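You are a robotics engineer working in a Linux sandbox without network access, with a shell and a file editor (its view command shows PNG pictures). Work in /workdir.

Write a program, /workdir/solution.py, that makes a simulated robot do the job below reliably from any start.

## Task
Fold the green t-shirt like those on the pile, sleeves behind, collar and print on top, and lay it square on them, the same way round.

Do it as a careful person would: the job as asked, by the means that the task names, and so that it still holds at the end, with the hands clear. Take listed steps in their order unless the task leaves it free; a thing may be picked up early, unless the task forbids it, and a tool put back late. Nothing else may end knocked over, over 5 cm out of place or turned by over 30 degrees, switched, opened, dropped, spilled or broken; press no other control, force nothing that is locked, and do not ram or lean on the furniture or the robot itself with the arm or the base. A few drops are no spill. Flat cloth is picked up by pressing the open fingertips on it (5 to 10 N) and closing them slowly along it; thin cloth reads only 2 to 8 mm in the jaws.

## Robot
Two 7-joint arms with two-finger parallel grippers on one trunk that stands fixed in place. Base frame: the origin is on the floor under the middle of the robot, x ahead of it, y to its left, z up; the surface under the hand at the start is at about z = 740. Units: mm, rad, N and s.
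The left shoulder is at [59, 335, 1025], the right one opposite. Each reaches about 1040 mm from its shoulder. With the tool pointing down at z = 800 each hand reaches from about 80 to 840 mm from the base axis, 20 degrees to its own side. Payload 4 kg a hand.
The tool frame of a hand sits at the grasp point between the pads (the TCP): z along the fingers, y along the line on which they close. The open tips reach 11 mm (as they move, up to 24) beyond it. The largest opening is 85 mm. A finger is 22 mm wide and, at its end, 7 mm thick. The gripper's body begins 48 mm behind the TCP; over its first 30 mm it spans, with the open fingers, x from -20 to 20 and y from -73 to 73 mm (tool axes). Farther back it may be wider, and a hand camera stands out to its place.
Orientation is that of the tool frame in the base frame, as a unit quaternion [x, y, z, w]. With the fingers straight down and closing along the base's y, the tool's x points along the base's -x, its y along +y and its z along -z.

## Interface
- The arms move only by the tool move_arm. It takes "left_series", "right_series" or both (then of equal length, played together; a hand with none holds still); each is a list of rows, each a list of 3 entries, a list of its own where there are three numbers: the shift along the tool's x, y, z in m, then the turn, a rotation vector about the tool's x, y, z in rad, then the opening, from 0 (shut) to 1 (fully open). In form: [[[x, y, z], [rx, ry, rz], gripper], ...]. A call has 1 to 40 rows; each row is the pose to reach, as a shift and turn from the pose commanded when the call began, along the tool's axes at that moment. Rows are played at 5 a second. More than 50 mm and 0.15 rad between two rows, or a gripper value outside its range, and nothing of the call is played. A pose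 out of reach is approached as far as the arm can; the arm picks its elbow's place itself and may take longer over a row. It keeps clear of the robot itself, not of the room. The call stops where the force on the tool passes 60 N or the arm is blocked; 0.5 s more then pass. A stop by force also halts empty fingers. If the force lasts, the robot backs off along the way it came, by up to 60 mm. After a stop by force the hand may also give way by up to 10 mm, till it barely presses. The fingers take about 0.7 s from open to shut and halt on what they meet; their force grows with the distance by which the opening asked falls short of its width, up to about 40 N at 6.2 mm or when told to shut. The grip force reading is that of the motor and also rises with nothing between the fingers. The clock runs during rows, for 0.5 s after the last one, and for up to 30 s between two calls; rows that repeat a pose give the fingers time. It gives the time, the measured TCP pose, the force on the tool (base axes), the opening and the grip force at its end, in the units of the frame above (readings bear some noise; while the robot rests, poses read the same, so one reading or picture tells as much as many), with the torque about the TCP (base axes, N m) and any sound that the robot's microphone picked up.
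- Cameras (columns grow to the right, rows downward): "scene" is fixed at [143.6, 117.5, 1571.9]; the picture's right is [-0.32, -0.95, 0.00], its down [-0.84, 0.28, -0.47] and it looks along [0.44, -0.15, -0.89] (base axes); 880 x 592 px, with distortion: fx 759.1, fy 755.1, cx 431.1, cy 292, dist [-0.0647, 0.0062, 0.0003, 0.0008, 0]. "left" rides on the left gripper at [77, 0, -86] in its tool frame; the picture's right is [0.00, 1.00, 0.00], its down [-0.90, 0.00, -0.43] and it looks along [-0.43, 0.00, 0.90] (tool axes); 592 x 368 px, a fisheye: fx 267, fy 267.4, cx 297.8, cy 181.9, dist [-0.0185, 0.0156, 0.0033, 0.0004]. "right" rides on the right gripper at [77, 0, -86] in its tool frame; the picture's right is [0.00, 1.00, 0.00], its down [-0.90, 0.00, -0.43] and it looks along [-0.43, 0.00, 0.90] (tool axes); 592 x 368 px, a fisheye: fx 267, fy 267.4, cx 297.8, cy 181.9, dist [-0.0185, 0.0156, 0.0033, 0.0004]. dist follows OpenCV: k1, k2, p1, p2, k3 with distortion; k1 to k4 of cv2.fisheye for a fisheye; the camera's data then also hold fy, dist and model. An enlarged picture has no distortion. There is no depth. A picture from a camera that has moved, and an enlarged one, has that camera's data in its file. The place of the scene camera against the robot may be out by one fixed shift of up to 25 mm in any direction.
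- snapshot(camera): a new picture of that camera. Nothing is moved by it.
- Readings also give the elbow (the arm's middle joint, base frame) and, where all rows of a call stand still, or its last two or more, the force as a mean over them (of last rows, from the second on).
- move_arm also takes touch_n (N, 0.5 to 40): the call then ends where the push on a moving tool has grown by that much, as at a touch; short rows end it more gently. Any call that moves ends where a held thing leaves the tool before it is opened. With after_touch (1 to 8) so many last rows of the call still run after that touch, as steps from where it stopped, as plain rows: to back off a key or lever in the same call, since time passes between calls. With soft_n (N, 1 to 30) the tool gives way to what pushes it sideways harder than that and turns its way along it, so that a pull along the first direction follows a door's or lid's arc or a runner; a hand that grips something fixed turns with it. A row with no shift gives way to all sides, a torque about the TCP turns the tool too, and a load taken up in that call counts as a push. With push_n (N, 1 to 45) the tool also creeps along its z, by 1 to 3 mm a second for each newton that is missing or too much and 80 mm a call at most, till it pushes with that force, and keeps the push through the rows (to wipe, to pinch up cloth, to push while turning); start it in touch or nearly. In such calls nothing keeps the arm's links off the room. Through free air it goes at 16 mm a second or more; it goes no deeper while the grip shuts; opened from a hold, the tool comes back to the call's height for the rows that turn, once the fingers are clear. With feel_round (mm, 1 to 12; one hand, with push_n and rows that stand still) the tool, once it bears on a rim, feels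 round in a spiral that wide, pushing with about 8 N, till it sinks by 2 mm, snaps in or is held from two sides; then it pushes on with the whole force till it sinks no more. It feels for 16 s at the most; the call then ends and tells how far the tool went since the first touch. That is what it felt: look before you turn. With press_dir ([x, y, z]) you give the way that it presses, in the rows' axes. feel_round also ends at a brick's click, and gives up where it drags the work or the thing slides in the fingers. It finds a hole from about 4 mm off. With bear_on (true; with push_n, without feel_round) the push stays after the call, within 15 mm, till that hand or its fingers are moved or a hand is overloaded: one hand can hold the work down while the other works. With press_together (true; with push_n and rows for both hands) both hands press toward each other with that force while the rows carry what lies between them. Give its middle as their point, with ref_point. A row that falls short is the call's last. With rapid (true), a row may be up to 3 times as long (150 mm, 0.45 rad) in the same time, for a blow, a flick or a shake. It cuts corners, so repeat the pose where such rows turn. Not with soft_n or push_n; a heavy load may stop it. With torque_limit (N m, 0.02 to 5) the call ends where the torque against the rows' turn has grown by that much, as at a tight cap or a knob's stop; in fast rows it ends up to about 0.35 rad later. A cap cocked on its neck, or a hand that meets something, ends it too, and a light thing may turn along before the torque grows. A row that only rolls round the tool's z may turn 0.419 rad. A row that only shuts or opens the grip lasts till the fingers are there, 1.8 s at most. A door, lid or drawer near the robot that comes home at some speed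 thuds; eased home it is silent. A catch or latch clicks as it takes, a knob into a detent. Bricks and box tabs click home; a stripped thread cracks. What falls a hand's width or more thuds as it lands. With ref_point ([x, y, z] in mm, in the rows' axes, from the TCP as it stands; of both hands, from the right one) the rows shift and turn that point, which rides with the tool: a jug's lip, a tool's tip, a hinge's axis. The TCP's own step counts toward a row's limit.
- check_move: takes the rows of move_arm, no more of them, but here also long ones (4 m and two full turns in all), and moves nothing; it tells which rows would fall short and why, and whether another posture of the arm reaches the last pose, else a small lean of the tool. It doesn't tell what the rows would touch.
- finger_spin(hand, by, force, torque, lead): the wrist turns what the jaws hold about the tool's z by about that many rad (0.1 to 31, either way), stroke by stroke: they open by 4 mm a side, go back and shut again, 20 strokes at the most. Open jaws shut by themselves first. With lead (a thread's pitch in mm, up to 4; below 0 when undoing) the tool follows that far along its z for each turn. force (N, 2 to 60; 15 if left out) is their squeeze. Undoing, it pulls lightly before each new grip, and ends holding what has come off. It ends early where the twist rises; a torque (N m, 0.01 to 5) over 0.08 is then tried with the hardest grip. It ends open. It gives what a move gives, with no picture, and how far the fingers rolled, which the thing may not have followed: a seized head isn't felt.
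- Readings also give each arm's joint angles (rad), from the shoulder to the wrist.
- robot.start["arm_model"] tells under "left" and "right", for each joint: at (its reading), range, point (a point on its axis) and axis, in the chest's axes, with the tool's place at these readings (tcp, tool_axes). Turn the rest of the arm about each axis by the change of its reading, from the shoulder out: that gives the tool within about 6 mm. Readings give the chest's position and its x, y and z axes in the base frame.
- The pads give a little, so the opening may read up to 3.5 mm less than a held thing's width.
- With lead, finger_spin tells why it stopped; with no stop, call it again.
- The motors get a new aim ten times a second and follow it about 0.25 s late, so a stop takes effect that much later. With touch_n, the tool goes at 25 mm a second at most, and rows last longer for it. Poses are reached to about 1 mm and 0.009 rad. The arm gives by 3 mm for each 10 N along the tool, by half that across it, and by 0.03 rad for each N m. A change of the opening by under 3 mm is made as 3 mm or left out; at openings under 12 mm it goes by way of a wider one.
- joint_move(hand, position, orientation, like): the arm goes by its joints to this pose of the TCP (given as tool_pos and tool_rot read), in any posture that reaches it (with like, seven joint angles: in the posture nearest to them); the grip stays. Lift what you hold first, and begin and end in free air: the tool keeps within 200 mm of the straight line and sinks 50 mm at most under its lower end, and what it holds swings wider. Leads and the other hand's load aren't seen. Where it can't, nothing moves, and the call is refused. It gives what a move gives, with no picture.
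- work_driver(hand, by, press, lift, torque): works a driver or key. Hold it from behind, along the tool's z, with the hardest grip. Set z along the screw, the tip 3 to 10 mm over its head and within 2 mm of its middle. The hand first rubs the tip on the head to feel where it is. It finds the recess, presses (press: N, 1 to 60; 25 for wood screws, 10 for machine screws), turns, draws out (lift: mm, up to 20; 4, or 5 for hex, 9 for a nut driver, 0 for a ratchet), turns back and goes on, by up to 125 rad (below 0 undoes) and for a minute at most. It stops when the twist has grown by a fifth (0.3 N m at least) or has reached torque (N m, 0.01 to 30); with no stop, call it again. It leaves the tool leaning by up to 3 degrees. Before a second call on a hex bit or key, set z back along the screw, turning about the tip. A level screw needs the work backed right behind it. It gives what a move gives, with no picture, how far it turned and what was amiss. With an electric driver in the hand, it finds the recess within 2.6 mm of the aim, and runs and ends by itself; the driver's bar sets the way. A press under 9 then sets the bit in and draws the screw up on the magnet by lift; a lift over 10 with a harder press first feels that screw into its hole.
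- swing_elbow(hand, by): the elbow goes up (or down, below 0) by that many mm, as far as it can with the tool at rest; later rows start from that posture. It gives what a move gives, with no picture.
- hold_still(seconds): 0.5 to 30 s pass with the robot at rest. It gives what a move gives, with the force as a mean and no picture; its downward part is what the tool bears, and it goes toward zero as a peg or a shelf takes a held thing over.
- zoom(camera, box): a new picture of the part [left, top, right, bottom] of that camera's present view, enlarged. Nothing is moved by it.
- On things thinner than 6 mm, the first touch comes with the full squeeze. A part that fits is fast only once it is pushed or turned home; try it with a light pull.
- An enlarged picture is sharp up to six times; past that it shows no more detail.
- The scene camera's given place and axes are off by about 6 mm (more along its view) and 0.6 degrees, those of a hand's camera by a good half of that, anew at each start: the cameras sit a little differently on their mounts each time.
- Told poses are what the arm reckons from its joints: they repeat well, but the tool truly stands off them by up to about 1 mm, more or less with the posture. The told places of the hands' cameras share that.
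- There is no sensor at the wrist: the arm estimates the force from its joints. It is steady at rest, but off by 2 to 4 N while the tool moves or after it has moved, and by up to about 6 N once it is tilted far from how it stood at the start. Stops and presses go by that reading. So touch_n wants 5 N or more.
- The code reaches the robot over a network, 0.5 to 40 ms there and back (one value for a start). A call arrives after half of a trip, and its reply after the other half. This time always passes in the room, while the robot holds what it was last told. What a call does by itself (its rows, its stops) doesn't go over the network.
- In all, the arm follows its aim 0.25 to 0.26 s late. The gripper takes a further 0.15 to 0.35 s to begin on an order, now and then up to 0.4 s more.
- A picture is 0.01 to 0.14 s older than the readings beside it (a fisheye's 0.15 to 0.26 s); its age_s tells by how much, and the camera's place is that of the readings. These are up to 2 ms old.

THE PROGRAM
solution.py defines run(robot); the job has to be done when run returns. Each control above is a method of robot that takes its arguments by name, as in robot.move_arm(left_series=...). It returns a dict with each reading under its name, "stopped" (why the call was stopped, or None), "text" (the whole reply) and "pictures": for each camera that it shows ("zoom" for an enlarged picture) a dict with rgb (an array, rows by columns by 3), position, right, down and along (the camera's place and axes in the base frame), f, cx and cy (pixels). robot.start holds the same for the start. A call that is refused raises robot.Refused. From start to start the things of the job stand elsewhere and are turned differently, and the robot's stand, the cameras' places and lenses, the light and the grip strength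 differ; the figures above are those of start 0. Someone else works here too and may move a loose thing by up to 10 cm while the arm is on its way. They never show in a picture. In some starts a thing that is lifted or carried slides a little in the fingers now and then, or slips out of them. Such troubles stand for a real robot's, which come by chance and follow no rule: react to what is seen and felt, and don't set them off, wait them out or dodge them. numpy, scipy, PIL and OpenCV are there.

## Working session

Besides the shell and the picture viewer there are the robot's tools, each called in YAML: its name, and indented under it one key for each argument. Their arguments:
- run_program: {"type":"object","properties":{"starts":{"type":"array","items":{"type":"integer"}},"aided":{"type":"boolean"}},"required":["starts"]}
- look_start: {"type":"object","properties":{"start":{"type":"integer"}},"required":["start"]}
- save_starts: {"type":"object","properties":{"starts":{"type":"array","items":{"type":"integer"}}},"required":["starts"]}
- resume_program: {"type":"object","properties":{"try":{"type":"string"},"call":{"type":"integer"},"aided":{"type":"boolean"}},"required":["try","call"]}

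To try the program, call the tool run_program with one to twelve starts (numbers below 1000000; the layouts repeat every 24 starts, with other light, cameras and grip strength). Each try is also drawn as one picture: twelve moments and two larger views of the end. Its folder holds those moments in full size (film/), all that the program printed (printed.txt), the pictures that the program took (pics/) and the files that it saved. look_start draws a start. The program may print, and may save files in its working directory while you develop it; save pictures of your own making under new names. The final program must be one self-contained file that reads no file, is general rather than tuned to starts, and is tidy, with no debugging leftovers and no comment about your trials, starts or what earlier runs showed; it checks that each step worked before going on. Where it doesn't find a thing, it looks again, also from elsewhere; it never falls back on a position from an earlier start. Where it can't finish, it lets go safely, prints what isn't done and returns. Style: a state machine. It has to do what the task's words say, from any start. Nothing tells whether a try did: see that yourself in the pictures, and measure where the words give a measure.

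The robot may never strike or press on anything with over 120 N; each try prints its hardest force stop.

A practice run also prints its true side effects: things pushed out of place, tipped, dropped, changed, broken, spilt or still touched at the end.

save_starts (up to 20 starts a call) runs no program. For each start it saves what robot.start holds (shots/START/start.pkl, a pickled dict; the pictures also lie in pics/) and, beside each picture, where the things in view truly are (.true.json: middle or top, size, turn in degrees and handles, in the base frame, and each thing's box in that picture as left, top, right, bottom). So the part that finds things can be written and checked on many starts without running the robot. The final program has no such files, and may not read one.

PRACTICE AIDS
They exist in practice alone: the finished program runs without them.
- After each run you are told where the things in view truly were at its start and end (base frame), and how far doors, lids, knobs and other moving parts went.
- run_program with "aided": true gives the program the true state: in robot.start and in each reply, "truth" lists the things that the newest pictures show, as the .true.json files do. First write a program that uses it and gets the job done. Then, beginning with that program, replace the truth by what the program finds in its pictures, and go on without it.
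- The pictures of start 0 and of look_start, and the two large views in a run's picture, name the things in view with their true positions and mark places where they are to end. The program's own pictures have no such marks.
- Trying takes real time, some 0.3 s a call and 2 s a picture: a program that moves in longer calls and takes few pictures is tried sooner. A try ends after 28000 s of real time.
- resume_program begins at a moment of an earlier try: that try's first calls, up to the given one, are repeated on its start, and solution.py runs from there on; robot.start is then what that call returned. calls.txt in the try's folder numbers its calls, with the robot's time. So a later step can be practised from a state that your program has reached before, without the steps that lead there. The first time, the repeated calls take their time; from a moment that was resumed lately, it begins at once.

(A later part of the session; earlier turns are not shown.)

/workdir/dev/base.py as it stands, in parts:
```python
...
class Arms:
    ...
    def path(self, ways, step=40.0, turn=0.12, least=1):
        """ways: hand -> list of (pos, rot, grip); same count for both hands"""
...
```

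run_program:
  starts: [4008,4009,4010,4011,4012,4013,4014,4015,4016,4017,4018,4019]

```text
start 4008: the program ran to its end; ended at 147 s after 88 calls; force stops 0; side effects: none; picture: runs/035_start4008/film.png
truly, at the start (base frame, mm): green t-shirt middle [532.0, -47.0, 742.0], its own corners (two of the hem, then the upper outer ends) [[297.0, 115.0, 742.0], [304.0, -218.0, 742.0], [652.0, -297.0, 742.0], [642.0, 208.0, 743.0]], the middle of its top edge [735.0, -43.0, 742.0], 100% lying open; folded green t-shirt middle [421.0, -449.0, 792.0], turned -90.0 degrees; folded green t-shirt middle [427.0, -455.0, 771.0], turned -89.0 degrees; folded green t-shirt middle [430.0, -451.0, 750.0], turned -91.0 degrees
truly, at the end (base frame, mm): green t-shirt middle [411.0, -448.0, 815.0], its own corners (two of the hem, then the upper outer ends) [[516.0, -410.0, 806.0], [507.0, -472.0, 813.0], [469.0, -436.0, 819.0], [450.0, -497.0, 828.0]], the middle of its top edge [519.0, -448.0, 805.0], 27% lying open; folded green t-shirt middle [419.0, -449.0, 792.0], turned -90.0 degrees; folded green t-shirt middle [426.0, -455.0, 771.0], turned -89.0 degrees; folded green t-shirt middle [429.0, -451.0, 750.0], turned -91.0 degrees
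The shirt is folded and lies square on the pile.

start 4009: the program ran to its end; ended at 168 s after 95 calls; force stops 0; side effects: none; picture: runs/035_start4009/film.png
truly, at the start (base frame, mm): green t-shirt middle [513.0, 56.0, 742.0], its own corners (two of the hem, then the upper outer ends) [[284.0, 226.0, 742.0], [279.0, -107.0, 742.0], [624.0, -198.0, 743.0], [632.0, 307.0, 743.0]], the middle of its top edge [716.0, 53.0, 742.0], 100% lying open; folded green t-shirt middle [371.0, -399.0, 792.0], turned -90.0 degrees; folded green t-shirt middle [377.0, -405.0, 771.0], turned -89.0 degrees; folded green t-shirt middle [380.0, -400.0, 750.0], turned -91.0 degrees
truly, at the end (base frame, mm): green t-shirt middle [362.0, -394.0, 815.0], its own corners (two of the hem, then the upper outer ends) [[468.0, -352.0, 813.0], [451.0, -403.0, 809.0], [422.0, -378.0, 824.0], [410.0, -432.0, 825.0]], the middle of its top edge [470.0, -393.0, 804.0], 27% lying open; folded green t-shirt middle [371.0, -399.0, 792.0], turned -90.0 degrees; folded green t-shirt middle [377.0, -405.0, 771.0], turned -89.0 degrees; folded green t-shirt middle [380.0, -400.0, 750.0], turned -91.0 degrees
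The shirt is folded and lies square on the pile.

start 4010: the program ran to its end; ended at 174 s after 96 calls; force stops 0; side effects: none; picture: runs/035_start4010/film.png
truly, at the start (base frame, mm): green t-shirt middle [544.0, 74.0, 742.0], its own corners (two of the hem, then the upper outer ends) [[297.0, 216.0, 742.0], [331.0, -116.0, 742.0], [684.0, -165.0, 743.0], [632.0, 337.0, 743.0]], the middle of its top edge [746.0, 95.0, 742.0], 100% lying open; folded green t-shirt middle [471.0, -399.0, 792.0], turned -90.0 degrees; folded green t-shirt middle [477.0, -405.0, 771.0], turned -89.0 degrees; folded green t-shirt middle [480.0, -400.0, 750.0], turned -91.0 degrees
truly, at the end (base frame, mm): green t-shirt middle [462.0, -395.0, 815.0], its own corners (two of the hem, then the upper outer ends) [[559.0, -372.0, 809.0], [547.0, -425.0, 812.0], [523.0, -381.0, 812.0], [517.0, -433.0, 834.0]], the middle of its top edge [574.0, -403.0, 804.0], 27% lying open; folded green t-shirt middle [471.0, -399.0, 792.0], turned -90.0 degrees; folded green t-shirt middle [477.0, -405.0, 771.0], turned -89.0 degrees; folded green t-shirt middle [480.0, -400.0, 750.0], turned -91.0 degrees
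The shirt is folded and lies square on the pile.

start 4011: the program ran to its end; ended at 146 s after 85 calls; force stops 0; side effects: none; picture: runs/035_start4011/film.png
truly, at the start (base frame, mm): green t-shirt middle [465.0, 83.0, 742.0], its own corners (two of the hem, then the upper outer ends) [[205.0, 201.0, 742.0], [271.0, -126.0, 742.0], [627.0, -141.0, 743.0], [528.0, 353.0, 743.0]], the middle of its top edge [664.0, 124.0, 742.0], 100% lying open; folded green t-shirt middle [371.0, -399.0, 792.0], turned -90.0 degrees; folded green t-shirt middle [377.0, -405.0, 771.0], turned -89.0 degrees; folded green t-shirt middle [380.0, -400.0, 750.0], turned -91.0 degrees
truly, at the end (base frame, mm): green t-shirt middle [361.0, -397.0, 815.0], its own corners (two of the hem, then the upper outer ends) [[463.0, -361.0, 806.0], [460.0, -409.0, 810.0], [425.0, -398.0, 816.0], [403.0, -446.0, 830.0]], the middle of its top edge [469.0, -398.0, 806.0], 27% lying open; folded green t-shirt middle [371.0, -399.0, 792.0], turned -90.0 degrees; folded green t-shirt middle [377.0, -405.0, 771.0], turned -89.0 degrees; folded green t-shirt middle [380.0, -400.0, 750.0], turned -91.0 degrees
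The shirt is folded and lies square on the pile.

start 4012: the program ran to its end; ended at 175 s after 98 calls; force stops 0; side effects: none; picture: runs/035_start4012/film.png
truly, at the start (base frame, mm): green t-shirt middle [516.0, 60.0, 742.0], its own corners (two of the hem, then the upper outer ends) [[295.0, 240.0, 742.0], [275.0, -92.0, 742.0], [615.0, -199.0, 743.0], [646.0, 304.0, 743.0]], the middle of its top edge [719.0, 47.0, 742.0], 100% lying open; folded green t-shirt middle [371.0, -399.0, 792.0], turned -90.0 degrees; folded green t-shirt middle [377.0, -405.0, 771.0], turned -89.0 degrees; folded green t-shirt middle [380.0, -401.0, 750.0], turned -91.0 degrees
truly, at the end (base frame, mm): green t-shirt middle [367.0, -396.0, 814.0], its own corners (two of the hem, then the upper outer ends) [[468.0, -361.0, 808.0], [448.0, -422.0, 814.0], [423.0, -383.0, 814.0], [422.0, -426.0, 819.0]], the middle of its top edge [476.0, -405.0, 804.0], 28% lying open; folded green t-shirt middle [371.0, -399.0, 792.0], turned -90.0 degrees; folded green t-shirt middle [377.0, -405.0, 771.0], turned -89.0 degrees; folded green t-shirt middle [380.0, -401.0, 750.0], turned -91.0 degrees
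The shirt is folded and lies square on the pile.

start 4013: the program ran to its end; ended at 176 s after 100 calls; force stops 0; side effects: none; picture: runs/035_start4013/film.png
truly, at the start (base frame, mm): green t-shirt middle [491.0, 35.0, 742.0], its own corners (two of the hem, then the upper outer ends) [[278.0, 224.0, 742.0], [243.0, -107.0, 742.0], [579.0, -228.0, 743.0], [632.0, 274.0, 743.0]], the middle of its top edge [693.0, 13.0, 742.0], 100% lying open; folded green t-shirt middle [371.0, -399.0, 792.0], turned -90.0 degrees; folded green t-shirt middle [377.0, -405.0, 771.0], turned -89.0 degrees; folded green t-shirt middle [380.0, -400.0, 750.0], turned -91.0 degrees
truly, at the end (base frame, mm): green t-shirt middle [359.0, -396.0, 815.0], its own corners (two of the hem, then the upper outer ends) [[449.0, -358.0, 814.0], [446.0, -416.0, 813.0], [410.0, -367.0, 816.0], [414.0, -434.0, 828.0]], the middle of its top edge [472.0, -400.0, 804.0], 28% lying open; folded green t-shirt middle [371.0, -399.0, 792.0], turned -90.0 degrees; folded green t-shirt middle [377.0, -405.0, 771.0], turned -89.0 degrees; folded green t-shirt middle [380.0, -400.0, 750.0], turned -91.0 degrees
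The shirt is folded and lies square on the pile.

start 4014: the program ran to its end; ended at 166 s after 99 calls; force stops 0; side effects: none; picture: runs/035_start4014/film.png
truly, at the start (base frame, mm): green t-shirt middle [545.0, 120.0, 742.0], its own corners (two of the hem, then the upper outer ends) [[334.0, 312.0, 742.0], [296.0, -18.0, 742.0], [630.0, -143.0, 743.0], [688.0, 358.0, 743.0]], the middle of its top edge [747.0, 97.0, 742.0], 100% lying open; folded green t-shirt middle [421.0, -349.0, 792.0], turned -90.0 degrees; folded green t-shirt middle [427.0, -355.0, 771.0], turned -89.0 degrees; folded green t-shirt middle [430.0, -350.0, 750.0], turned -91.0 degrees; fusilli box middle [887.0, 530.0, 832.0], turned -99.0 degrees
truly, at the end (base frame, mm): green t-shirt middle [409.0, -346.0, 815.0], its own corners (two of the hem, then the upper outer ends) [[501.0, -321.0, 814.0], [499.0, -372.0, 808.0], [460.0, -331.0, 808.0], [469.0, -374.0, 829.0]], the middle of its top edge [521.0, -352.0, 804.0], 28% lying open; folded green t-shirt middle [421.0, -347.0, 792.0], turned -90.0 degrees; folded green t-shirt middle [427.0, -353.0, 771.0], turned -89.0 degrees; folded green t-shirt middle [430.0, -350.0, 750.0], turned -91.0 degrees
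The shirt is folded and lies square on the pile.

start 4015: the program ran to its end; ended at 164 s after 92 calls; force stops 0; side effects: none; picture: runs/035_start4015/film.png
truly, at the start (base frame, mm): green t-shirt middle [546.0, 90.0, 742.0], its own corners (two of the hem, then the upper outer ends) [[369.0, 314.0, 742.0], [277.0, -6.0, 742.0], [587.0, -184.0, 743.0], [726.0, 302.0, 743.0]], the middle of its top edge [741.0, 35.0, 742.0], 100% lying open; folded green t-shirt middle [421.0, -349.0, 792.0], turned -90.0 degrees; folded green t-shirt middle [427.0, -355.0, 771.0], turned -89.0 degrees; folded green t-shirt middle [430.0, -350.0, 750.0], turned -91.0 degrees; fusilli box middle [887.0, 530.0, 832.0], turned -99.0 degrees
truly, at the end (base frame, mm): green t-shirt middle [416.0, -348.0, 815.0], its own corners (two of the hem, then the upper outer ends) [[506.0, -319.0, 817.0], [515.0, -368.0, 811.0], [487.0, -322.0, 817.0], [459.0, -398.0, 829.0]], the middle of its top edge [526.0, -347.0, 804.0], 27% lying open; folded green t-shirt middle [421.0, -349.0, 792.0], turned -90.0 degrees; folded green t-shirt middle [427.0, -355.0, 771.0], turned -89.0 degrees; folded green t-shirt middle [430.0, -350.0, 750.0], turned -91.0 degrees
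The shirt is folded and lies square on the pile.

start 4016: the program ran to its end; ended at 179 s after 90 calls; force stops 0; side effects: none; picture: runs/035_start4016/film.png
truly, at the start (base frame, mm): green t-shirt middle [447.0, 37.0, 742.0], its own corners (two of the hem, then the upper outer ends) [[211.0, 198.0, 742.0], [220.0, -135.0, 742.0], [569.0, -212.0, 743.0], [555.0, 293.0, 743.0]], the middle of its top edge [650.0, 43.0, 742.0], 100% lying open; folded green t-shirt middle [371.0, -349.0, 792.0], turned -90.0 degrees; folded green t-shirt middle [377.0, -355.0, 771.0], turned -89.0 degrees; folded green t-shirt middle [380.0, -350.0, 750.0], turned -91.0 degrees; fusilli box middle [837.0, 530.0, 832.0], turned -99.0 degrees
truly, at the end (base frame, mm): green t-shirt middle [368.0, -346.0, 815.0], its own corners (two of the hem, then the upper outer ends) [[457.0, -318.0, 809.0], [456.0, -370.0, 816.0], [415.0, -330.0, 815.0], [417.0, -396.0, 833.0]], the middle of its top edge [481.0, -346.0, 804.0], 28% lying open; folded green t-shirt middle [371.0, -349.0, 792.0], turned -90.0 degrees; folded green t-shirt middle [377.0, -355.0, 771.0], turned -89.0 degrees; folded green t-shirt middle [380.0, -351.0, 750.0], turned -91.0 degrees
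The shirt is folded and lies square on the pile.

start 4017: the program ran to its end; ended at 157 s after 89 calls; force stops 0; side effects: none; picture: runs/035_start4017/film.png
truly, at the start (base frame, mm): green t-shirt middle [481.0, 81.0, 742.0], its own corners (two of the hem, then the upper outer ends) [[279.0, 283.0, 742.0], [226.0, -46.0, 742.0], [554.0, -186.0, 743.0], [635.0, 312.0, 743.0]], the middle of its top edge [681.0, 48.0, 742.0], 100% lying open; folded green t-shirt middle [371.0, -399.0, 792.0], turned -90.0 degrees; folded green t-shirt middle [377.0, -405.0, 771.0], turned -89.0 degrees; folded green t-shirt middle [380.0, -400.0, 750.0], turned -91.0 degrees
truly, at the end (base frame, mm): green t-shirt middle [357.0, -395.0, 815.0], its own corners (two of the hem, then the upper outer ends) [[449.0, -360.0, 819.0], [442.0, -410.0, 818.0], [409.0, -376.0, 822.0], [417.0, -430.0, 829.0]], the middle of its top edge [469.0, -410.0, 804.0], 28% lying open; folded green t-shirt middle [371.0, -399.0, 792.0], turned -90.0 degrees; folded green t-shirt middle [377.0, -405.0, 771.0], turned -89.0 degrees; folded green t-shirt middle [380.0, -400.0, 750.0], turned -91.0 degrees
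The shirt is folded and lies square on the pile.

start 4018: the program ran to its end; ended at 167 s after 89 calls; force stops 0; side effects: none; picture: runs/035_start4018/film.png
truly, at the start (base frame, mm): green t-shirt middle [465.0, 26.0, 742.0], its own corners (two of the hem, then the upper outer ends) [[218.0, 168.0, 742.0], [251.0, -163.0, 742.0], [604.0, -214.0, 743.0], [554.0, 288.0, 743.0]], the middle of its top edge [667.0, 46.0, 742.0], 100% lying open; folded green t-shirt middle [371.0, -449.0, 792.0], turned -90.0 degrees; folded green t-shirt middle [377.0, -455.0, 771.0], turned -89.0 degrees; folded green t-shirt middle [380.0, -450.0, 750.0], turned -91.0 degrees
truly, at the end (base frame, mm): green t-shirt middle [364.0, -446.0, 816.0], its own corners (two of the hem, then the upper outer ends) [[472.0, -406.0, 810.0], [445.0, -477.0, 826.0], [413.0, -427.0, 821.0], [402.0, -501.0, 827.0]], the middle of its top edge [472.0, -458.0, 809.0], 27% lying open; folded green t-shirt middle [371.0, -449.0, 792.0], turned -90.0 degrees; folded green t-shirt middle [377.0, -455.0, 771.0], turned -89.0 degrees; folded green t-shirt middle [380.0, -450.0, 750.0], turned -91.0 degrees
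The shirt is folded and lies square on the pile.

start 4019: the program ran to its end; ended at 179 s after 96 calls; force stops 0; side effects: none; picture: runs/035_start4019/film.png
truly, at the start (base frame, mm): green t-shirt middle [456.0, 51.0, 742.0], its own corners (two of the hem, then the upper outer ends) [[211.0, 197.0, 742.0], [239.0, -135.0, 742.0], [592.0, -191.0, 743.0], [549.0, 312.0, 743.0]], the middle of its top edge [658.0, 68.0, 742.0], 100% lying open; folded green t-shirt middle [371.0, -399.0, 792.0], turned -90.0 degrees; folded green t-shirt middle [377.0, -405.0, 771.0], turned -89.0 degrees; folded green t-shirt middle [380.0, -400.0, 750.0], turned -91.0 degrees
truly, at the end (base frame, mm): green t-shirt middle [361.0, -394.0, 815.0], its own corners (two of the hem, then the upper outer ends) [[465.0, -368.0, 806.0], [445.0, -418.0, 820.0], [419.0, -381.0, 824.0], [403.0, -440.0, 829.0]], the middle of its top edge [470.0, -388.0, 804.0], 27% lying open; folded green t-shirt middle [371.0, -399.0, 792.0], turned -90.0 degrees; folded green t-shirt middle [377.0, -405.0, 771.0], turned -89.0 degrees; folded green t-shirt middle [380.0, -400.0, 750.0], turned -91.0 degrees
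The shirt is folded and lies square on the pile.
```

```bash
cd /workdir && python3 dev/meas.py 035; python3 dev/res.py 035
```

```text
035_start4008 edges [ 1 -5 -2  4] dsize [-3  9] print [ 3 -3] turn -0.4 fill 0.90 beyond box 5 hull 7
035_start4009 edges [ 1 -5  3  4] dsize [2 9] print [4 2] turn -0.7 fill 0.88 beyond box 5 hull 9
035_start4010 edges [1 1 3 4] dsize [2 4] print [ 5 -7] turn -0.3 fill 0.90 beyond box 4 hull 10
035_start4011 edges [ 0 -2 -4  4] dsize [-4  7] print [ 1 -2] turn 0.4 fill 0.91 beyond box 4 hull 9
035_start4012 edges [ 5 -4  5  3] dsize [0 7] print [ 6 -4] turn -1.6 fill 0.91 beyond box 5 hull 8
035_start4013 edges [-5  0  0  3] dsize [4 4] print [ 5 -4] turn 0.2 fill 0.91 beyond box 5 hull 11
035_start4014 edges [-5 -3 -2  4] dsize [3 7] print [ 1 -7] turn -0.1 fill 0.89 beyond box 5 hull 13
035_start4015 edges [ 2 -5  4  2] dsize [1 7] print [ 4 -5] turn 0.6 fill 0.88 beyond box 5 hull 6
035_start4016 edges [ 2 -6 10  6] dsize [ 8 11] print [10 -4] turn 0.3 fill 0.86 beyond box 10 hull 11
035_start4017 edges [-3 -3 -2  5] dsize [1 8] print [ 3 -9] turn -0.0 fill 0.90 beyond box 5 hull 13
035_start4018 edges [ 5 -2  4  4] dsize [-1  6] print [  3 -10] turn -0.3 fill 0.88 beyond box 4 hull 6
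035_start4019 edges [-2  2 -2  4] dsize [1 2] print [2 5] turn 0.2 fill 0.91 beyond box 4 hull 13
```

View /workdir/pics/o.png

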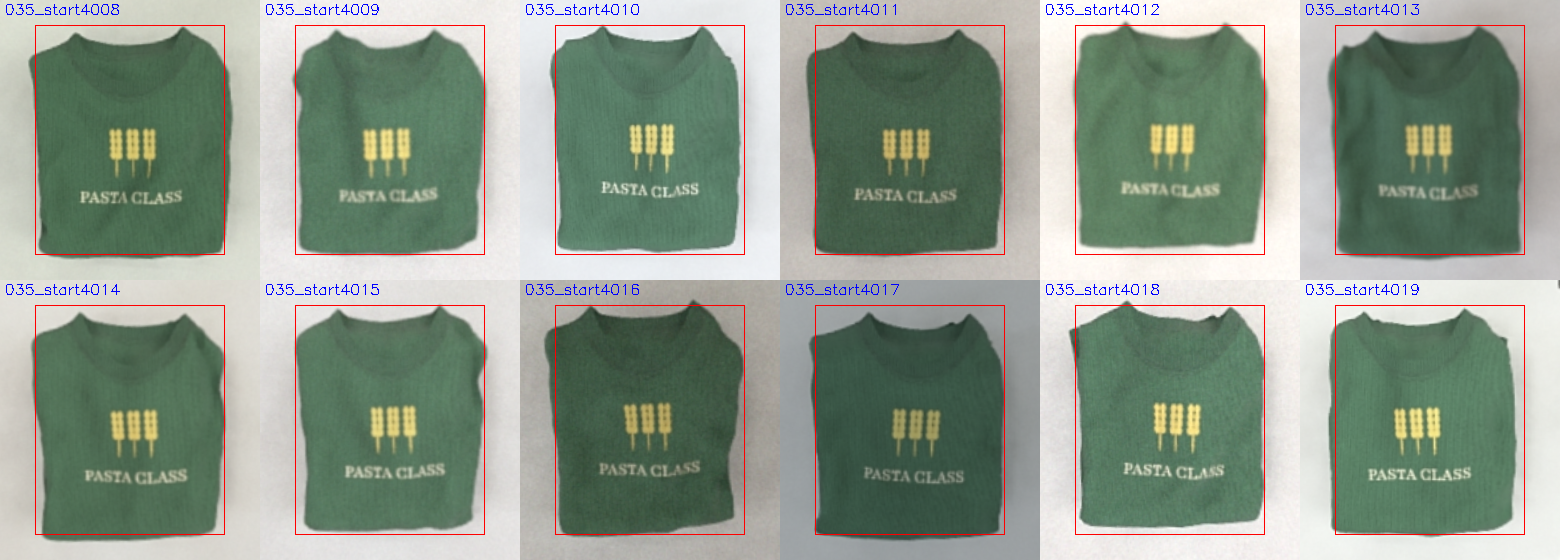

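run_program:
  starts: [4020,4021,4022,4023,4024,4025,4026,4027,4028,4029,4030,4031]

```text
start 4020: the program ran to its end; ended at 190 s after 103 calls; force stops 0; side effects: none; picture: runs/036_start4020/film.png
truly, at the start (base frame, mm): green t-shirt middle [548.0, 178.0, 742.0], its own corners (two of the hem, then the upper outer ends) [[343.0, 376.0, 742.0], [295.0, 47.0, 742.0], [625.0, -88.0, 743.0], [698.0, 411.0, 743.0]], the middle of its top edge [749.0, 149.0, 742.0], 100% lying open; folded green t-shirt middle [421.0, -299.0, 792.0], turned -90.0 degrees; folded green t-shirt middle [427.0, -305.0, 771.0], turned -89.0 degrees; folded green t-shirt middle [430.0, -301.0, 750.0], turned -91.0 degrees
truly, at the end (base frame, mm): green t-shirt middle [409.0, -294.0, 816.0], its own corners (two of the hem, then the upper outer ends) [[506.0, -238.0, 809.0], [497.0, -310.0, 813.0], [471.0, -270.0, 814.0], [459.0, -330.0, 834.0]], the middle of its top edge [522.0, -297.0, 804.0], 26% lying open; folded green t-shirt middle [421.0, -299.0, 792.0], turned -90.0 degrees
The shirt is folded and lies square on the pile.

start 4021: the program ran to its end; ended at 155 s after 86 calls; force stops 0; side effects: none; picture: runs/036_start4021/film.png
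truly, at the start (base frame, mm): green t-shirt middle [507.0, 91.0, 742.0], its own corners (two of the hem, then the upper outer ends) [[270.0, 250.0, 742.0], [282.0, -83.0, 742.0], [631.0, -157.0, 743.0], [613.0, 347.0, 743.0]], the middle of its top edge [710.0, 98.0, 742.0], 100% lying open; folded green t-shirt middle [421.0, -349.0, 792.0], turned -90.0 degrees; folded green t-shirt middle [427.0, -355.0, 771.0], turned -89.0 degrees; folded green t-shirt middle [430.0, -351.0, 750.0], turned -91.0 degrees
truly, at the end (base frame, mm): green t-shirt middle [411.0, -346.0, 816.0], its own corners (two of the hem, then the upper outer ends) [[514.0, -320.0, 810.0], [498.0, -355.0, 828.0], [465.0, -332.0, 828.0], [454.0, -396.0, 826.0]], the middle of its top edge [516.0, -345.0, 808.0], 27% lying open; folded green t-shirt middle [421.0, -349.0, 792.0], turned -90.0 degrees; folded green t-shirt middle [427.0, -355.0, 771.0], turned -89.0 degrees; folded green t-shirt middle [430.0, -351.0, 750.0], turned -91.0 degrees
The shirt is folded and lies square on the pile.

start 4022: the program ran to its end; ended at 159 s after 92 calls; force stops 0; side effects: none; picture: runs/036_start4022/film.png
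truly, at the start (base frame, mm): green t-shirt middle [516.0, 73.0, 742.0], its own corners (two of the hem, then the upper outer ends) [[275.0, 225.0, 742.0], [295.0, -107.0, 742.0], [645.0, -173.0, 743.0], [615.0, 331.0, 743.0]], the middle of its top edge [719.0, 84.0, 742.0], 100% lying open; folded green t-shirt middle [371.0, -349.0, 792.0], turned -90.0 degrees; folded green t-shirt middle [377.0, -355.0, 771.0], turned -89.0 degrees; folded green t-shirt middle [380.0, -350.0, 750.0], turned -91.0 degrees
truly, at the end (base frame, mm): green t-shirt middle [363.0, -344.0, 816.0], its own corners (two of the hem, then the upper outer ends) [[461.0, -301.0, 804.0], [456.0, -370.0, 812.0], [434.0, -345.0, 824.0], [408.0, -388.0, 829.0]], the middle of its top edge [474.0, -338.0, 804.0], 26% lying open; folded green t-shirt middle [371.0, -349.0, 792.0], turned -90.0 degrees; folded green t-shirt middle [377.0, -355.0, 771.0], turned -89.0 degrees; folded green t-shirt middle [380.0, -350.0, 750.0], turned -91.0 degrees
The shirt is folded and lies square on the pile.

start 4023: the program ran to its end; ended at 171 s after 99 calls; force stops 0; side effects: none; picture: runs/036_start4023/film.png
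truly, at the start (base frame, mm): green t-shirt middle [470.0, 63.0, 742.0], its own corners (two of the hem, then the upper outer ends) [[230.0, 217.0, 742.0], [248.0, -116.0, 742.0], [599.0, -182.0, 743.0], [571.0, 322.0, 743.0]], the middle of its top edge [673.0, 75.0, 742.0], 100% lying open; folded green t-shirt middle [371.0, -399.0, 792.0], turned -90.0 degrees; folded green t-shirt middle [377.0, -405.0, 771.0], turned -89.0 degrees; folded green t-shirt middle [380.0, -401.0, 750.0], turned -91.0 degrees
truly, at the end (base frame, mm): green t-shirt middle [366.0, -394.0, 815.0], its own corners (two of the hem, then the upper outer ends) [[470.0, -342.0, 809.0], [459.0, -414.0, 813.0], [421.0, -386.0, 820.0], [412.0, -432.0, 828.0]], the middle of its top edge [476.0, -396.0, 804.0], 28% lying open; folded green t-shirt middle [371.0, -399.0, 792.0], turned -90.0 degrees; folded green t-shirt middle [377.0, -405.0, 771.0], turned -89.0 degrees; folded green t-shirt middle [380.0, -401.0, 750.0], turned -91.0 degrees
The shirt is folded and lies square on the pile.

start 4024: the program ran to its end; ended at 163 s after 89 calls; force stops 0; side effects: none; picture: runs/036_start4024/film.png
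truly, at the start (base frame, mm): green t-shirt middle [489.0, 72.0, 742.0], its own corners (two of the hem, then the upper outer ends) [[279.0, 265.0, 742.0], [239.0, -65.0, 742.0], [573.0, -192.0, 743.0], [633.0, 309.0, 743.0]], the middle of its top edge [690.0, 48.0, 742.0], 100% lying open; folded green t-shirt middle [371.0, -349.0, 792.0], turned -90.0 degrees; folded green t-shirt middle [377.0, -355.0, 771.0], turned -89.0 degrees; folded green t-shirt middle [380.0, -351.0, 750.0], turned -91.0 degrees
truly, at the end (base frame, mm): green t-shirt middle [358.0, -346.0, 816.0], its own corners (two of the hem, then the upper outer ends) [[446.0, -326.0, 813.0], [439.0, -361.0, 811.0], [418.0, -323.0, 815.0], [419.0, -385.0, 832.0]], the middle of its top edge [470.0, -353.0, 804.0], 27% lying open; folded green t-shirt middle [371.0, -349.0, 792.0], turned -90.0 degrees; folded green t-shirt middle [377.0, -355.0, 771.0], turned -89.0 degrees; folded green t-shirt middle [380.0, -351.0, 750.0], turned -91.0 degrees
The shirt is folded and lies square on the pile.

start 4025: the program ran to its end; ended at 183 s after 103 calls; force stops 0; side effects: none; picture: runs/036_start4025/film.png
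truly, at the start (base frame, mm): green t-shirt middle [557.0, 126.0, 742.0], its own corners (two of the hem, then the upper outer ends) [[310.0, 268.0, 742.0], [343.0, -63.0, 742.0], [696.0, -114.0, 743.0], [646.0, 388.0, 743.0]], the middle of its top edge [759.0, 146.0, 742.0], 100% lying open; folded green t-shirt middle [421.0, -349.0, 792.0], turned -90.0 degrees; folded green t-shirt middle [427.0, -355.0, 771.0], turned -89.0 degrees; folded green t-shirt middle [430.0, -351.0, 750.0], turned -91.0 degrees
truly, at the end (base frame, mm): green t-shirt middle [413.0, -348.0, 815.0], its own corners (two of the hem, then the upper outer ends) [[517.0, -295.0, 808.0], [500.0, -375.0, 819.0], [469.0, -339.0, 817.0], [460.0, -385.0, 831.0]], the middle of its top edge [524.0, -353.0, 806.0], 28% lying open; folded green t-shirt middle [420.0, -353.0, 792.0], turned -91.0 degrees; folded green t-shirt middle [426.0, -356.0, 771.0], turned -89.0 degrees; folded green t-shirt middle [430.0, -352.0, 750.0], turned -92.0 degrees
The shirt is folded and lies square on the pile.

start 4026: the program ran to its end; ended at 173 s after 99 calls; force stops 0; side effects: none; picture: runs/036_start4026/film.png
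truly, at the start (base frame, mm): green t-shirt middle [492.0, 73.0, 742.0], its own corners (two of the hem, then the upper outer ends) [[268.0, 249.0, 742.0], [254.0, -83.0, 742.0], [596.0, -184.0, 743.0], [618.0, 320.0, 743.0]], the middle of its top edge [695.0, 64.0, 742.0], 100% lying open; folded green t-shirt middle [371.0, -399.0, 792.0], turned -90.0 degrees; folded green t-shirt middle [377.0, -405.0, 771.0], turned -89.0 degrees; folded green t-shirt middle [380.0, -400.0, 750.0], turned -91.0 degrees; fusilli box middle [837.0, 480.0, 832.0], turned -99.0 degrees
truly, at the end (base frame, mm): green t-shirt middle [360.0, -393.0, 815.0], its own corners (two of the hem, then the upper outer ends) [[451.0, -375.0, 813.0], [448.0, -390.0, 813.0], [415.0, -373.0, 822.0], [422.0, -426.0, 824.0]], the middle of its top edge [470.0, -403.0, 804.0], 27% lying open; folded green t-shirt middle [371.0, -399.0, 792.0], turned -90.0 degrees; folded green t-shirt middle [377.0, -405.0, 771.0], turned -89.0 degrees; folded green t-shirt middle [380.0, -401.0, 750.0], turned -91.0 degrees
The shirt is folded and lies square on the pile.

start 4027: the program ran to its end; ended at 178 s after 93 calls; force stops 0; side effects: none; picture: runs/036_start4027/film.png
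truly, at the start (base frame, mm): green t-shirt middle [519.0, 44.0, 742.0], its own corners (two of the hem, then the upper outer ends) [[307.0, 234.0, 742.0], [271.0, -97.0, 742.0], [606.0, -220.0, 743.0], [660.0, 282.0, 743.0]], the middle of its top edge [721.0, 22.0, 742.0], 100% lying open; folded green t-shirt middle [421.0, -449.0, 792.0], turned -90.0 degrees; folded green t-shirt middle [427.0, -455.0, 771.0], turned -89.0 degrees; folded green t-shirt middle [430.0, -450.0, 750.0], turned -91.0 degrees
truly, at the end (base frame, mm): green t-shirt middle [414.0, -444.0, 815.0], its own corners (two of the hem, then the upper outer ends) [[514.0, -413.0, 809.0], [505.0, -465.0, 812.0], [478.0, -441.0, 824.0], [457.0, -486.0, 829.0]], the middle of its top edge [524.0, -444.0, 804.0], 27% lying open; folded green t-shirt middle [421.0, -449.0, 792.0], turned -90.0 degrees; folded green t-shirt middle [427.0, -455.0, 771.0], turned -89.0 degrees; folded green t-shirt middle [430.0, -450.0, 750.0], turned -91.0 degrees
The shirt is folded and lies square on the pile.

start 4028: the program ran to its end; ended at 165 s after 92 calls; force stops 0; side effects: none; picture: runs/036_start4028/film.png
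truly, at the start (base frame, mm): green t-shirt middle [505.0, 40.0, 742.0], its own corners (two of the hem, then the upper outer ends) [[240.0, 144.0, 742.0], [321.0, -179.0, 742.0], [678.0, -177.0, 743.0], [554.0, 313.0, 743.0]], the middle of its top edge [702.0, 90.0, 742.0], 100% lying open; folded green t-shirt middle [371.0, -399.0, 792.0], turned -90.0 degrees; folded green t-shirt middle [377.0, -405.0, 771.0], turned -89.0 degrees; folded green t-shirt middle [380.0, -400.0, 750.0], turned -91.0 degrees; fusilli box middle [837.0, 480.0, 832.0], turned -99.0 degrees
truly, at the end (base frame, mm): green t-shirt middle [359.0, -393.0, 817.0], its own corners (two of the hem, then the upper outer ends) [[448.0, -365.0, 807.0], [429.0, -414.0, 827.0], [420.0, -388.0, 824.0], [412.0, -437.0, 834.0]], the middle of its top edge [470.0, -397.0, 804.0], 26% lying open; folded green t-shirt middle [371.0, -399.0, 792.0], turned -90.0 degrees; folded green t-shirt middle [377.0, -405.0, 771.0], turned -89.0 degrees; folded green t-shirt middle [380.0, -400.0, 750.0], turned -91.0 degrees
The shirt is folded and lies square on the pile.

start 4029: the program ran to its end; ended at 149 s after 85 calls; force stops 0; side effects: none; picture: runs/036_start4029/film.png
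truly, at the start (base frame, mm): green t-shirt middle [486.0, 81.0, 742.0], its own corners (two of the hem, then the upper outer ends) [[238.0, 222.0, 742.0], [274.0, -109.0, 742.0], [627.0, -158.0, 743.0], [573.0, 344.0, 743.0]], the middle of its top edge [688.0, 102.0, 742.0], 100% lying open; folded green t-shirt middle [371.0, -349.0, 792.0], turned -90.0 degrees; folded green t-shirt middle [377.0, -355.0, 771.0], turned -89.0 degrees; folded green t-shirt middle [380.0, -351.0, 750.0], turned -91.0 degrees
truly, at the end (base frame, mm): green t-shirt middle [368.0, -346.0, 817.0], its own corners (two of the hem, then the upper outer ends) [[470.0, -305.0, 805.0], [444.0, -364.0, 824.0], [424.0, -339.0, 824.0], [419.0, -393.0, 834.0]], the middle of its top edge [473.0, -358.0, 804.0], 27% lying open; folded green t-shirt middle [371.0, -349.0, 792.0], turned -90.0 degrees; folded green t-shirt middle [377.0, -355.0, 771.0], turned -89.0 degrees; folded green t-shirt middle [380.0, -351.0, 750.0], turned -91.0 degrees
The shirt is folded and lies square on the pile.

start 4030: the program ran to its end; ended at 175 s after 102 calls; force stops 0; side effects: none; picture: runs/036_start4030/film.png
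truly, at the start (base frame, mm): green t-shirt middle [509.0, -11.0, 742.0], its own corners (two of the hem, then the upper outer ends) [[264.0, 135.0, 742.0], [292.0, -197.0, 742.0], [645.0, -253.0, 743.0], [602.0, 250.0, 743.0]], the middle of its top edge [711.0, 6.0, 742.0], 100% lying open; folded green t-shirt middle [421.0, -399.0, 792.0], turned -90.0 degrees; folded green t-shirt middle [427.0, -405.0, 771.0], turned -89.0 degrees; folded green t-shirt middle [430.0, -400.0, 750.0], turned -91.0 degrees
truly, at the end (base frame, mm): green t-shirt middle [412.0, -398.0, 814.0], its own corners (two of the hem, then the upper outer ends) [[521.0, -354.0, 807.0], [503.0, -424.0, 818.0], [471.0, -401.0, 813.0], [461.0, -430.0, 826.0]], the middle of its top edge [522.0, -406.0, 815.0], 27% lying open; folded green t-shirt middle [420.0, -401.0, 792.0], turned -91.0 degrees; folded green t-shirt middle [426.0, -406.0, 771.0], turned -89.0 degrees; folded green t-shirt middle [430.0, -402.0, 750.0], turned -92.0 degrees
The shirt is folded and lies square on the pile.

start 4031: the program ran to its end; ended at 182 s after 100 calls; force stops 0; side effects: none; picture: runs/036_start4031/film.png
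truly, at the start (base frame, mm): green t-shirt middle [482.0, 81.0, 742.0], its own corners (two of the hem, then the upper outer ends) [[273.0, 276.0, 742.0], [232.0, -55.0, 742.0], [564.0, -183.0, 743.0], [627.0, 317.0, 743.0]], the middle of its top edge [683.0, 56.0, 742.0], 100% lying open; folded green t-shirt middle [371.0, -399.0, 792.0], turned -90.0 degrees; folded green t-shirt middle [377.0, -405.0, 771.0], turned -89.0 degrees; folded green t-shirt middle [380.0, -400.0, 750.0], turned -91.0 degrees
truly, at the end (base frame, mm): green t-shirt middle [363.0, -400.0, 815.0], its own corners (two of the hem, then the upper outer ends) [[481.0, -351.0, 809.0], [459.0, -434.0, 815.0], [418.0, -400.0, 812.0], [407.0, -440.0, 832.0]], the middle of its top edge [467.0, -408.0, 811.0], 26% lying open; folded green t-shirt middle [371.0, -399.0, 792.0], turned -90.0 degrees; folded green t-shirt middle [377.0, -405.0, 771.0], turned -89.0 degrees; folded green t-shirt middle [380.0, -400.0, 750.0], turned -91.0 degrees
The shirt is folded and lies square on the pile.
```

```bash
cd /workdir && python3 dev/meas.py 036; python3 dev/res.py 036; cmp solution.py dev/main.py && echo same
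```

```text
036_start4020 edges [-2  5  4  6] dsize [6 1] print [ 8 -8] turn 2.0 fill 0.90 beyond box 6 hull 8
036_start4021 edges [ 1 -4 -3  4] dsize [-4  8] print [2 0] turn 1.3 fill 0.89 beyond box 4 hull 7
036_start4022 edges [1 2 3 2] dsize [2 0] print [1 6] turn 0.8 fill 0.90 beyond box 3 hull 9
036_start4023 edges [ 5 -3  5  4] dsize [0 6] print [ 8 -4] turn 0.6 fill 0.90 beyond box 5 hull 9
036_start4024 edges [-4  3  3  5] dsize [7 2] print [ 7 -7] turn 1.1 fill 0.91 beyond box 5 hull 9
036_start4025 edges [ 2 -2  2  1] dsize [0 3] print [ 4 -7] turn 1.7 fill 0.91 beyond box 2 hull 8
036_start4026 edges [-3 -3 -1  4] dsize [1 7] print [ 4 -4] turn -0.3 fill 0.89 beyond box 4 hull 7
036_start4027 edges [4 2 4 2] dsize [0 0] print [6 0] turn 0.6 fill 0.91 beyond box 4 hull 6
036_start4028 edges [ 0  4 -1  6] dsize [-1  2] print [ 6 -3] turn 1.4 fill 0.89 beyond box 6 hull 6
036_start4029 edges [9 2 6 4] dsize [-3  3] print [ 8 -9] turn 0.7 fill 0.90 beyond box 6 hull 10
036_start4030 edges [ 2 -3  1  5] dsize [-1  8] print [-1 -8] turn -0.3 fill 0.89 beyond box 5 hull 8
036_start4031 edges [ 1 -6 -1  1] dsize [-2  7] print [-1 -5] turn -1.9 fill 0.89 beyond box 6 hull 8
same
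```

View /workdir/pics/o.png

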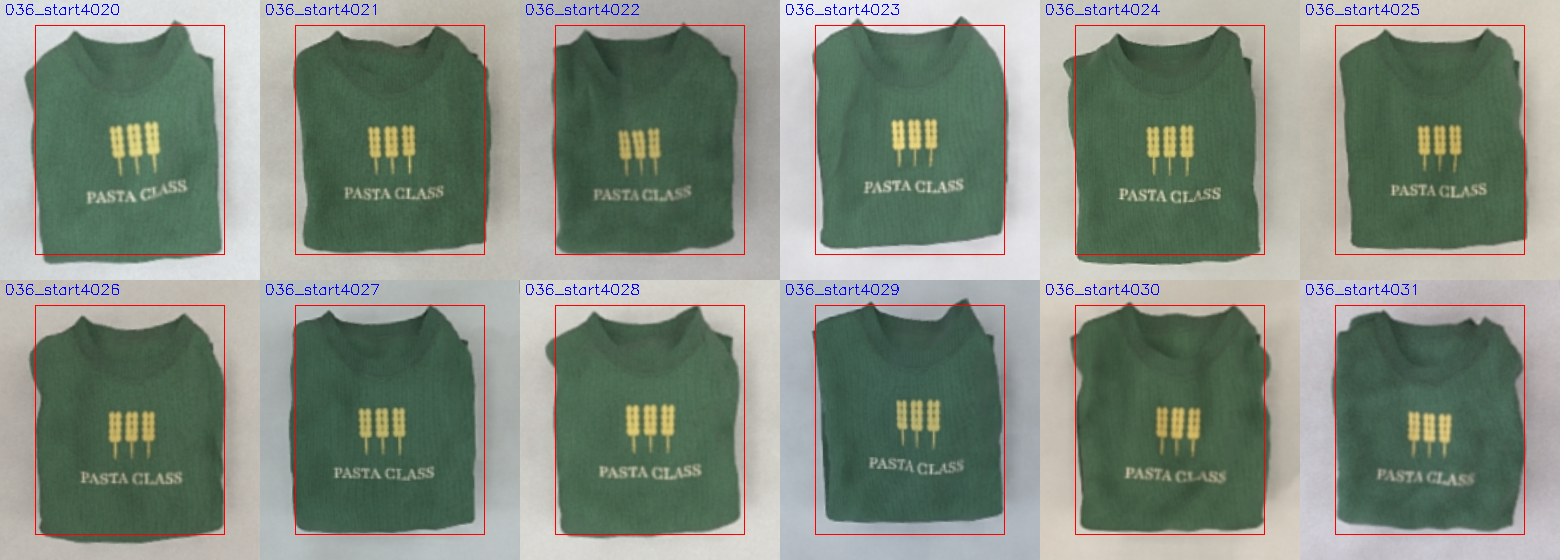

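View /workdir/runs/036_start4020/film.png

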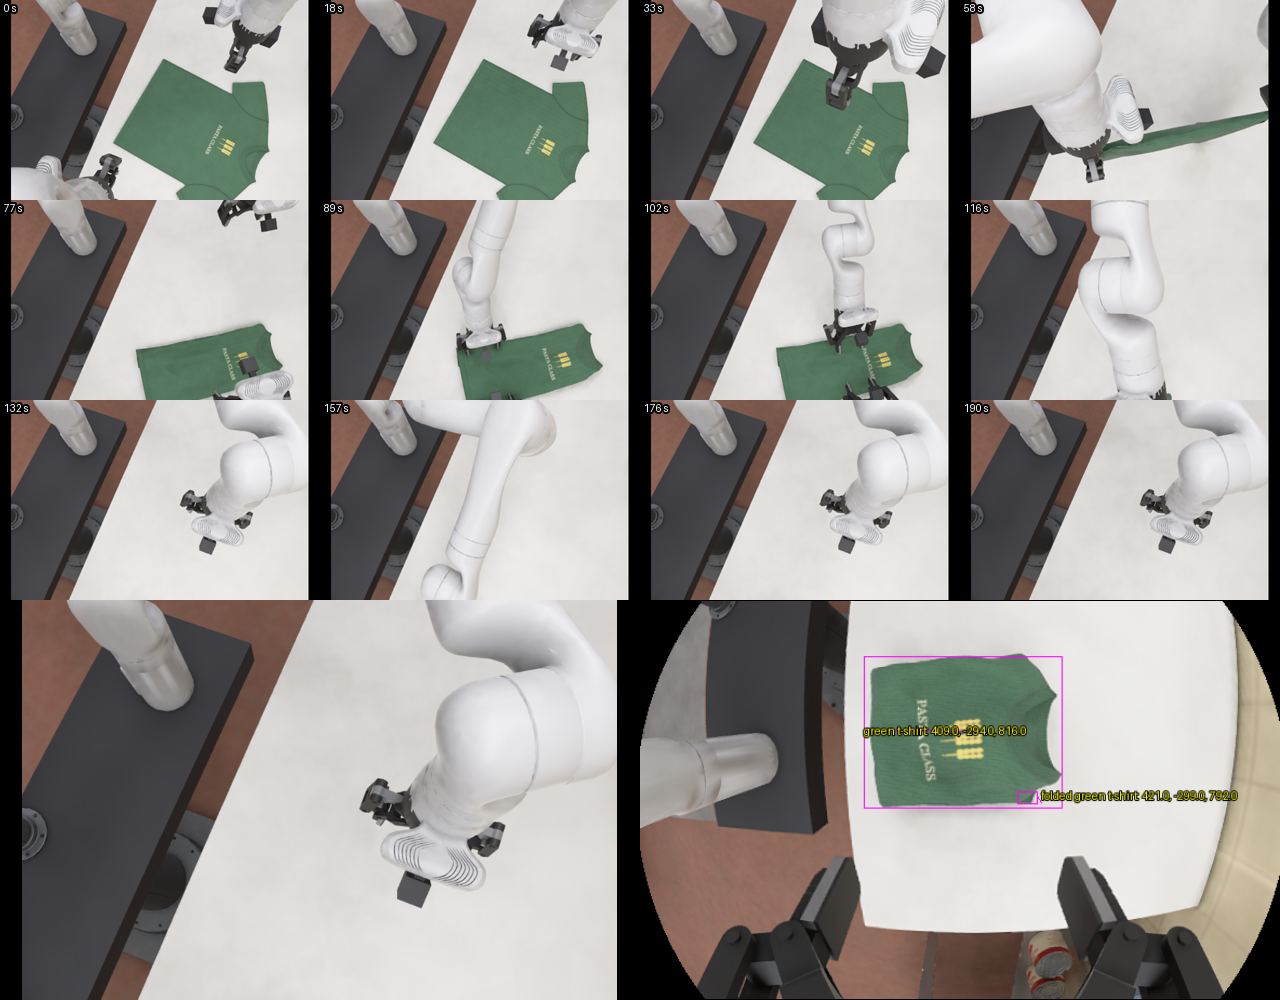

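```bash
cd /workdir && head -c 1500 runs/036_start4020/calls.txt; echo; echo ...; for d in runs/035_* runs/036_*; do echo "$(basename $d) push_n=$(grep -c push_n $d/calls.txt) touch_n=$(grep -c touch_n $d/calls.txt) left_pics=$(ls $d/pics/*left.png | wc -l) $(cat $d/printed.txt | tr '\n' ' ')"; done
```

```text
1 13.0 s joint_move
2 16.6 s move_arm
3 17.6 s hold_still
4 17.6 s snapshot
5 18.4 s move_arm
6 19.4 s hold_still
7 19.4 s snapshot
8 21.1 s move_arm
9 26.5 s move_arm
10 27.7 s move_arm
11 28.9 s move_arm
12 29.9 s hold_still
13 29.9 s snapshot
14 33.4 s move_arm
15 34.4 s hold_still
16 34.4 s snapshot
17 40.3 s move_arm
18 41.3 s hold_still
19 41.3 s snapshot
20 41.4 s snapshot
21 43.1 s move_arm
22 45.0 s move_arm
23 51.9 s move_arm
24 52.8 s move_arm
25 58.4 s move_arm
26 64.5 s move_arm
27 65.8 s move_arm
28 68.1 s move_arm
29 69.2 s move_arm
30 76.7 s move_arm
31 77.7 s hold_still
32 77.8 s snapshot
33 81.5 s move_arm
34 83.2 s move_arm
35 84.7 s move_arm
36 86.2 s move_arm
37 87.5 s move_arm
38 89.0 s move_arm
39 89.9 s move_arm
40 91.2 s move_arm
41 92.8 s move_arm
42 93.7 s move_arm
43 94.9 s move_arm
44 96.1 s move_arm
45 98.8 s move_arm
46 99.8 s hold_still
47 99.8 s snapshot
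48 102.4 s move_arm
49 103.7 s move_arm
50 104.7 s hold_still
51 104.7 s snapshot
52 104.8 s snapshot
53 106.7 s move_arm
54 110.0 s move_arm
55 111.1 s move_arm
56 113.5 s move_arm
57 116.2 s move_arm
58 119.1 s move_arm
59 120.1 s hold_still
60 120.1 s snapshot
61 120.2 s snapshot
62 124.2 s move_arm
63 125.5 s move_arm
64 127.8 s move_arm
65 131.6 s move_arm
66 133.6 s move_arm
67 134.6 s hold_still
68 134.6 s snapshot
69 137.8 s move_arm
70 139.6 s move_arm
71 143.1 s move_arm
72 144.8 s move_arm
73 148.3 s move_arm
74 149.2 s move_arm
75 150.9 s move_arm
76 152.7 s move_arm
77 154.2 s mov
...
035_start4008 push_n=0 touch_n=0 left_pics=4 The shirt is folded and lies square on the pile. 
035_start4009 push_n=0 touch_n=0 left_pics=5 The shirt is folded and lies square on the pile. 
035_start4010 push_n=0 touch_n=0 left_pics=5 The shirt is folded and lies square on the pile. 
035_start4011 push_n=0 touch_n=0 left_pics=5 The shirt is folded and lies square on the pile. 
035_start4012 push_n=0 touch_n=0 left_pics=5 The shirt is folded and lies square on the pile. 
035_start4013 push_n=0 touch_n=0 left_pics=5 The shirt is folded and lies square on the pile. 
035_start4014 push_n=0 touch_n=0 left_pics=5 The shirt is folded and lies square on the pile. 
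035_start4015 push_n=0 touch_n=0 left_pics=5 The shirt is folded and lies square on the pile. 
035_start4016 push_n=0 touch_n=0 left_pics=5 The shirt is folded and lies square on the pile. 
035_start4017 push_n=0 touch_n=0 left_pics=5 The shirt is folded and lies square on the pile. 
035_start4018 push_n=0 touch_n=0 left_pics=5 The shirt is folded and lies square on the pile. 
035_start4019 push_n=0 touch_n=0 left_pics=5 The shirt is folded and lies square on the pile. 
036_start4020 push_n=0 touch_n=0 left_pics=5 The shirt is folded and lies square on the pile. 
036_start4021 push_n=0 touch_n=0 left_pics=5 The shirt is folded and lies square on the pile. 
036_start4022 push_n=0 touch_n=0 left_pics=5 The shirt is folded and lies square on the pile. 
036_start4023 push_n=0 touch_n=0 left_pics=5 The shirt is folded and lies square on the pile. 
036_start4024 push_n=0 touch_n=0 left_pics=5 The shirt is folded and lies square on the pile. 
036_start4025 push_n=0 touch_n=0 left_pics=5 The shirt is folded and lies square on the pile. 
036_start4026 push_n=0 touch_n=0 left_pics=5 The shirt is folded and lies square on the pile. 
036_start4027 push_n=0 touch_n=0 left_pics=5 The shirt is folded and lies square on the pile. 
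036_start4028 push_n=0 touch_n=0 left_pics=5 The shirt is folded and lies square on the pile. 
036_start4029 push_n=0 touch_n=0 left_pics=5 The shirt is folded and lies square on the pile. 
036_start4030 push_n=0 touch_n=0 left_pics=4 The shirt is folded and lies square on the pile. 
036_start4031 push_n=0 touch_n=0 left_pics=5 The shirt is folded and lies square on the pile. 
```

```bash
cd /workdir && python3 - <<'EOF'
import glob, os
for d in sorted(glob.glob('runs/035_*') + glob.glob('runs/036_*')):
    names = [l.split()[3] for l in open(d + '/calls.txt') if len(l.split()) > 3]
    pairs = [i + 1 for i in range(len(names) - 1) if names[i] == names[i + 1] == 'snapshot']
    print(os.path.basename(d), 'picture pairs at calls', pairs)
EOF
grep -n "#" solution.py | grep -iv "^.*# ---" | grep -i "trial\|start [0-9]\|run [0-9]\|debug"; grep -c "open(" solution.py
```

```text
035_start4008 picture pairs at calls [18, 50, 59]
035_start4009 picture pairs at calls [18, 50, 59]
035_start4010 picture pairs at calls [18, 51, 60]
035_start4011 picture pairs at calls [15, 47, 56]
035_start4012 picture pairs at calls [18, 50, 59]
035_start4013 picture pairs at calls [18, 51, 60]
035_start4014 picture pairs at calls [18, 50, 59]
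035_start4015 picture pairs at calls [15, 47, 56]
035_start4016 picture pairs at calls [19, 52, 61]
035_start4017 picture pairs at calls [18, 51, 60]
035_start4018 picture pairs at calls [18, 51, 60]
035_start4019 picture pairs at calls [18, 51, 60]
036_start4020 picture pairs at calls [19, 51, 60]
036_start4021 picture pairs at calls [16, 48, 57]
036_start4022 picture pairs at calls [15, 47, 56]
036_start4023 picture pairs at calls [15, 47, 56]
036_start4024 picture pairs at calls [18, 51, 60]
036_start4025 picture pairs at calls [18, 51, 60]
036_start4026 picture pairs at calls [18, 50, 59]
036_start4027 picture pairs at calls [15, 48, 57]
036_start4028 picture pairs at calls [15, 47, 56]
036_start4029 picture pairs at calls [15, 47, 56]
036_start4030 picture pairs at calls [18, 50, 59]
036_start4031 picture pairs at calls [15, 48, 57]
0
```

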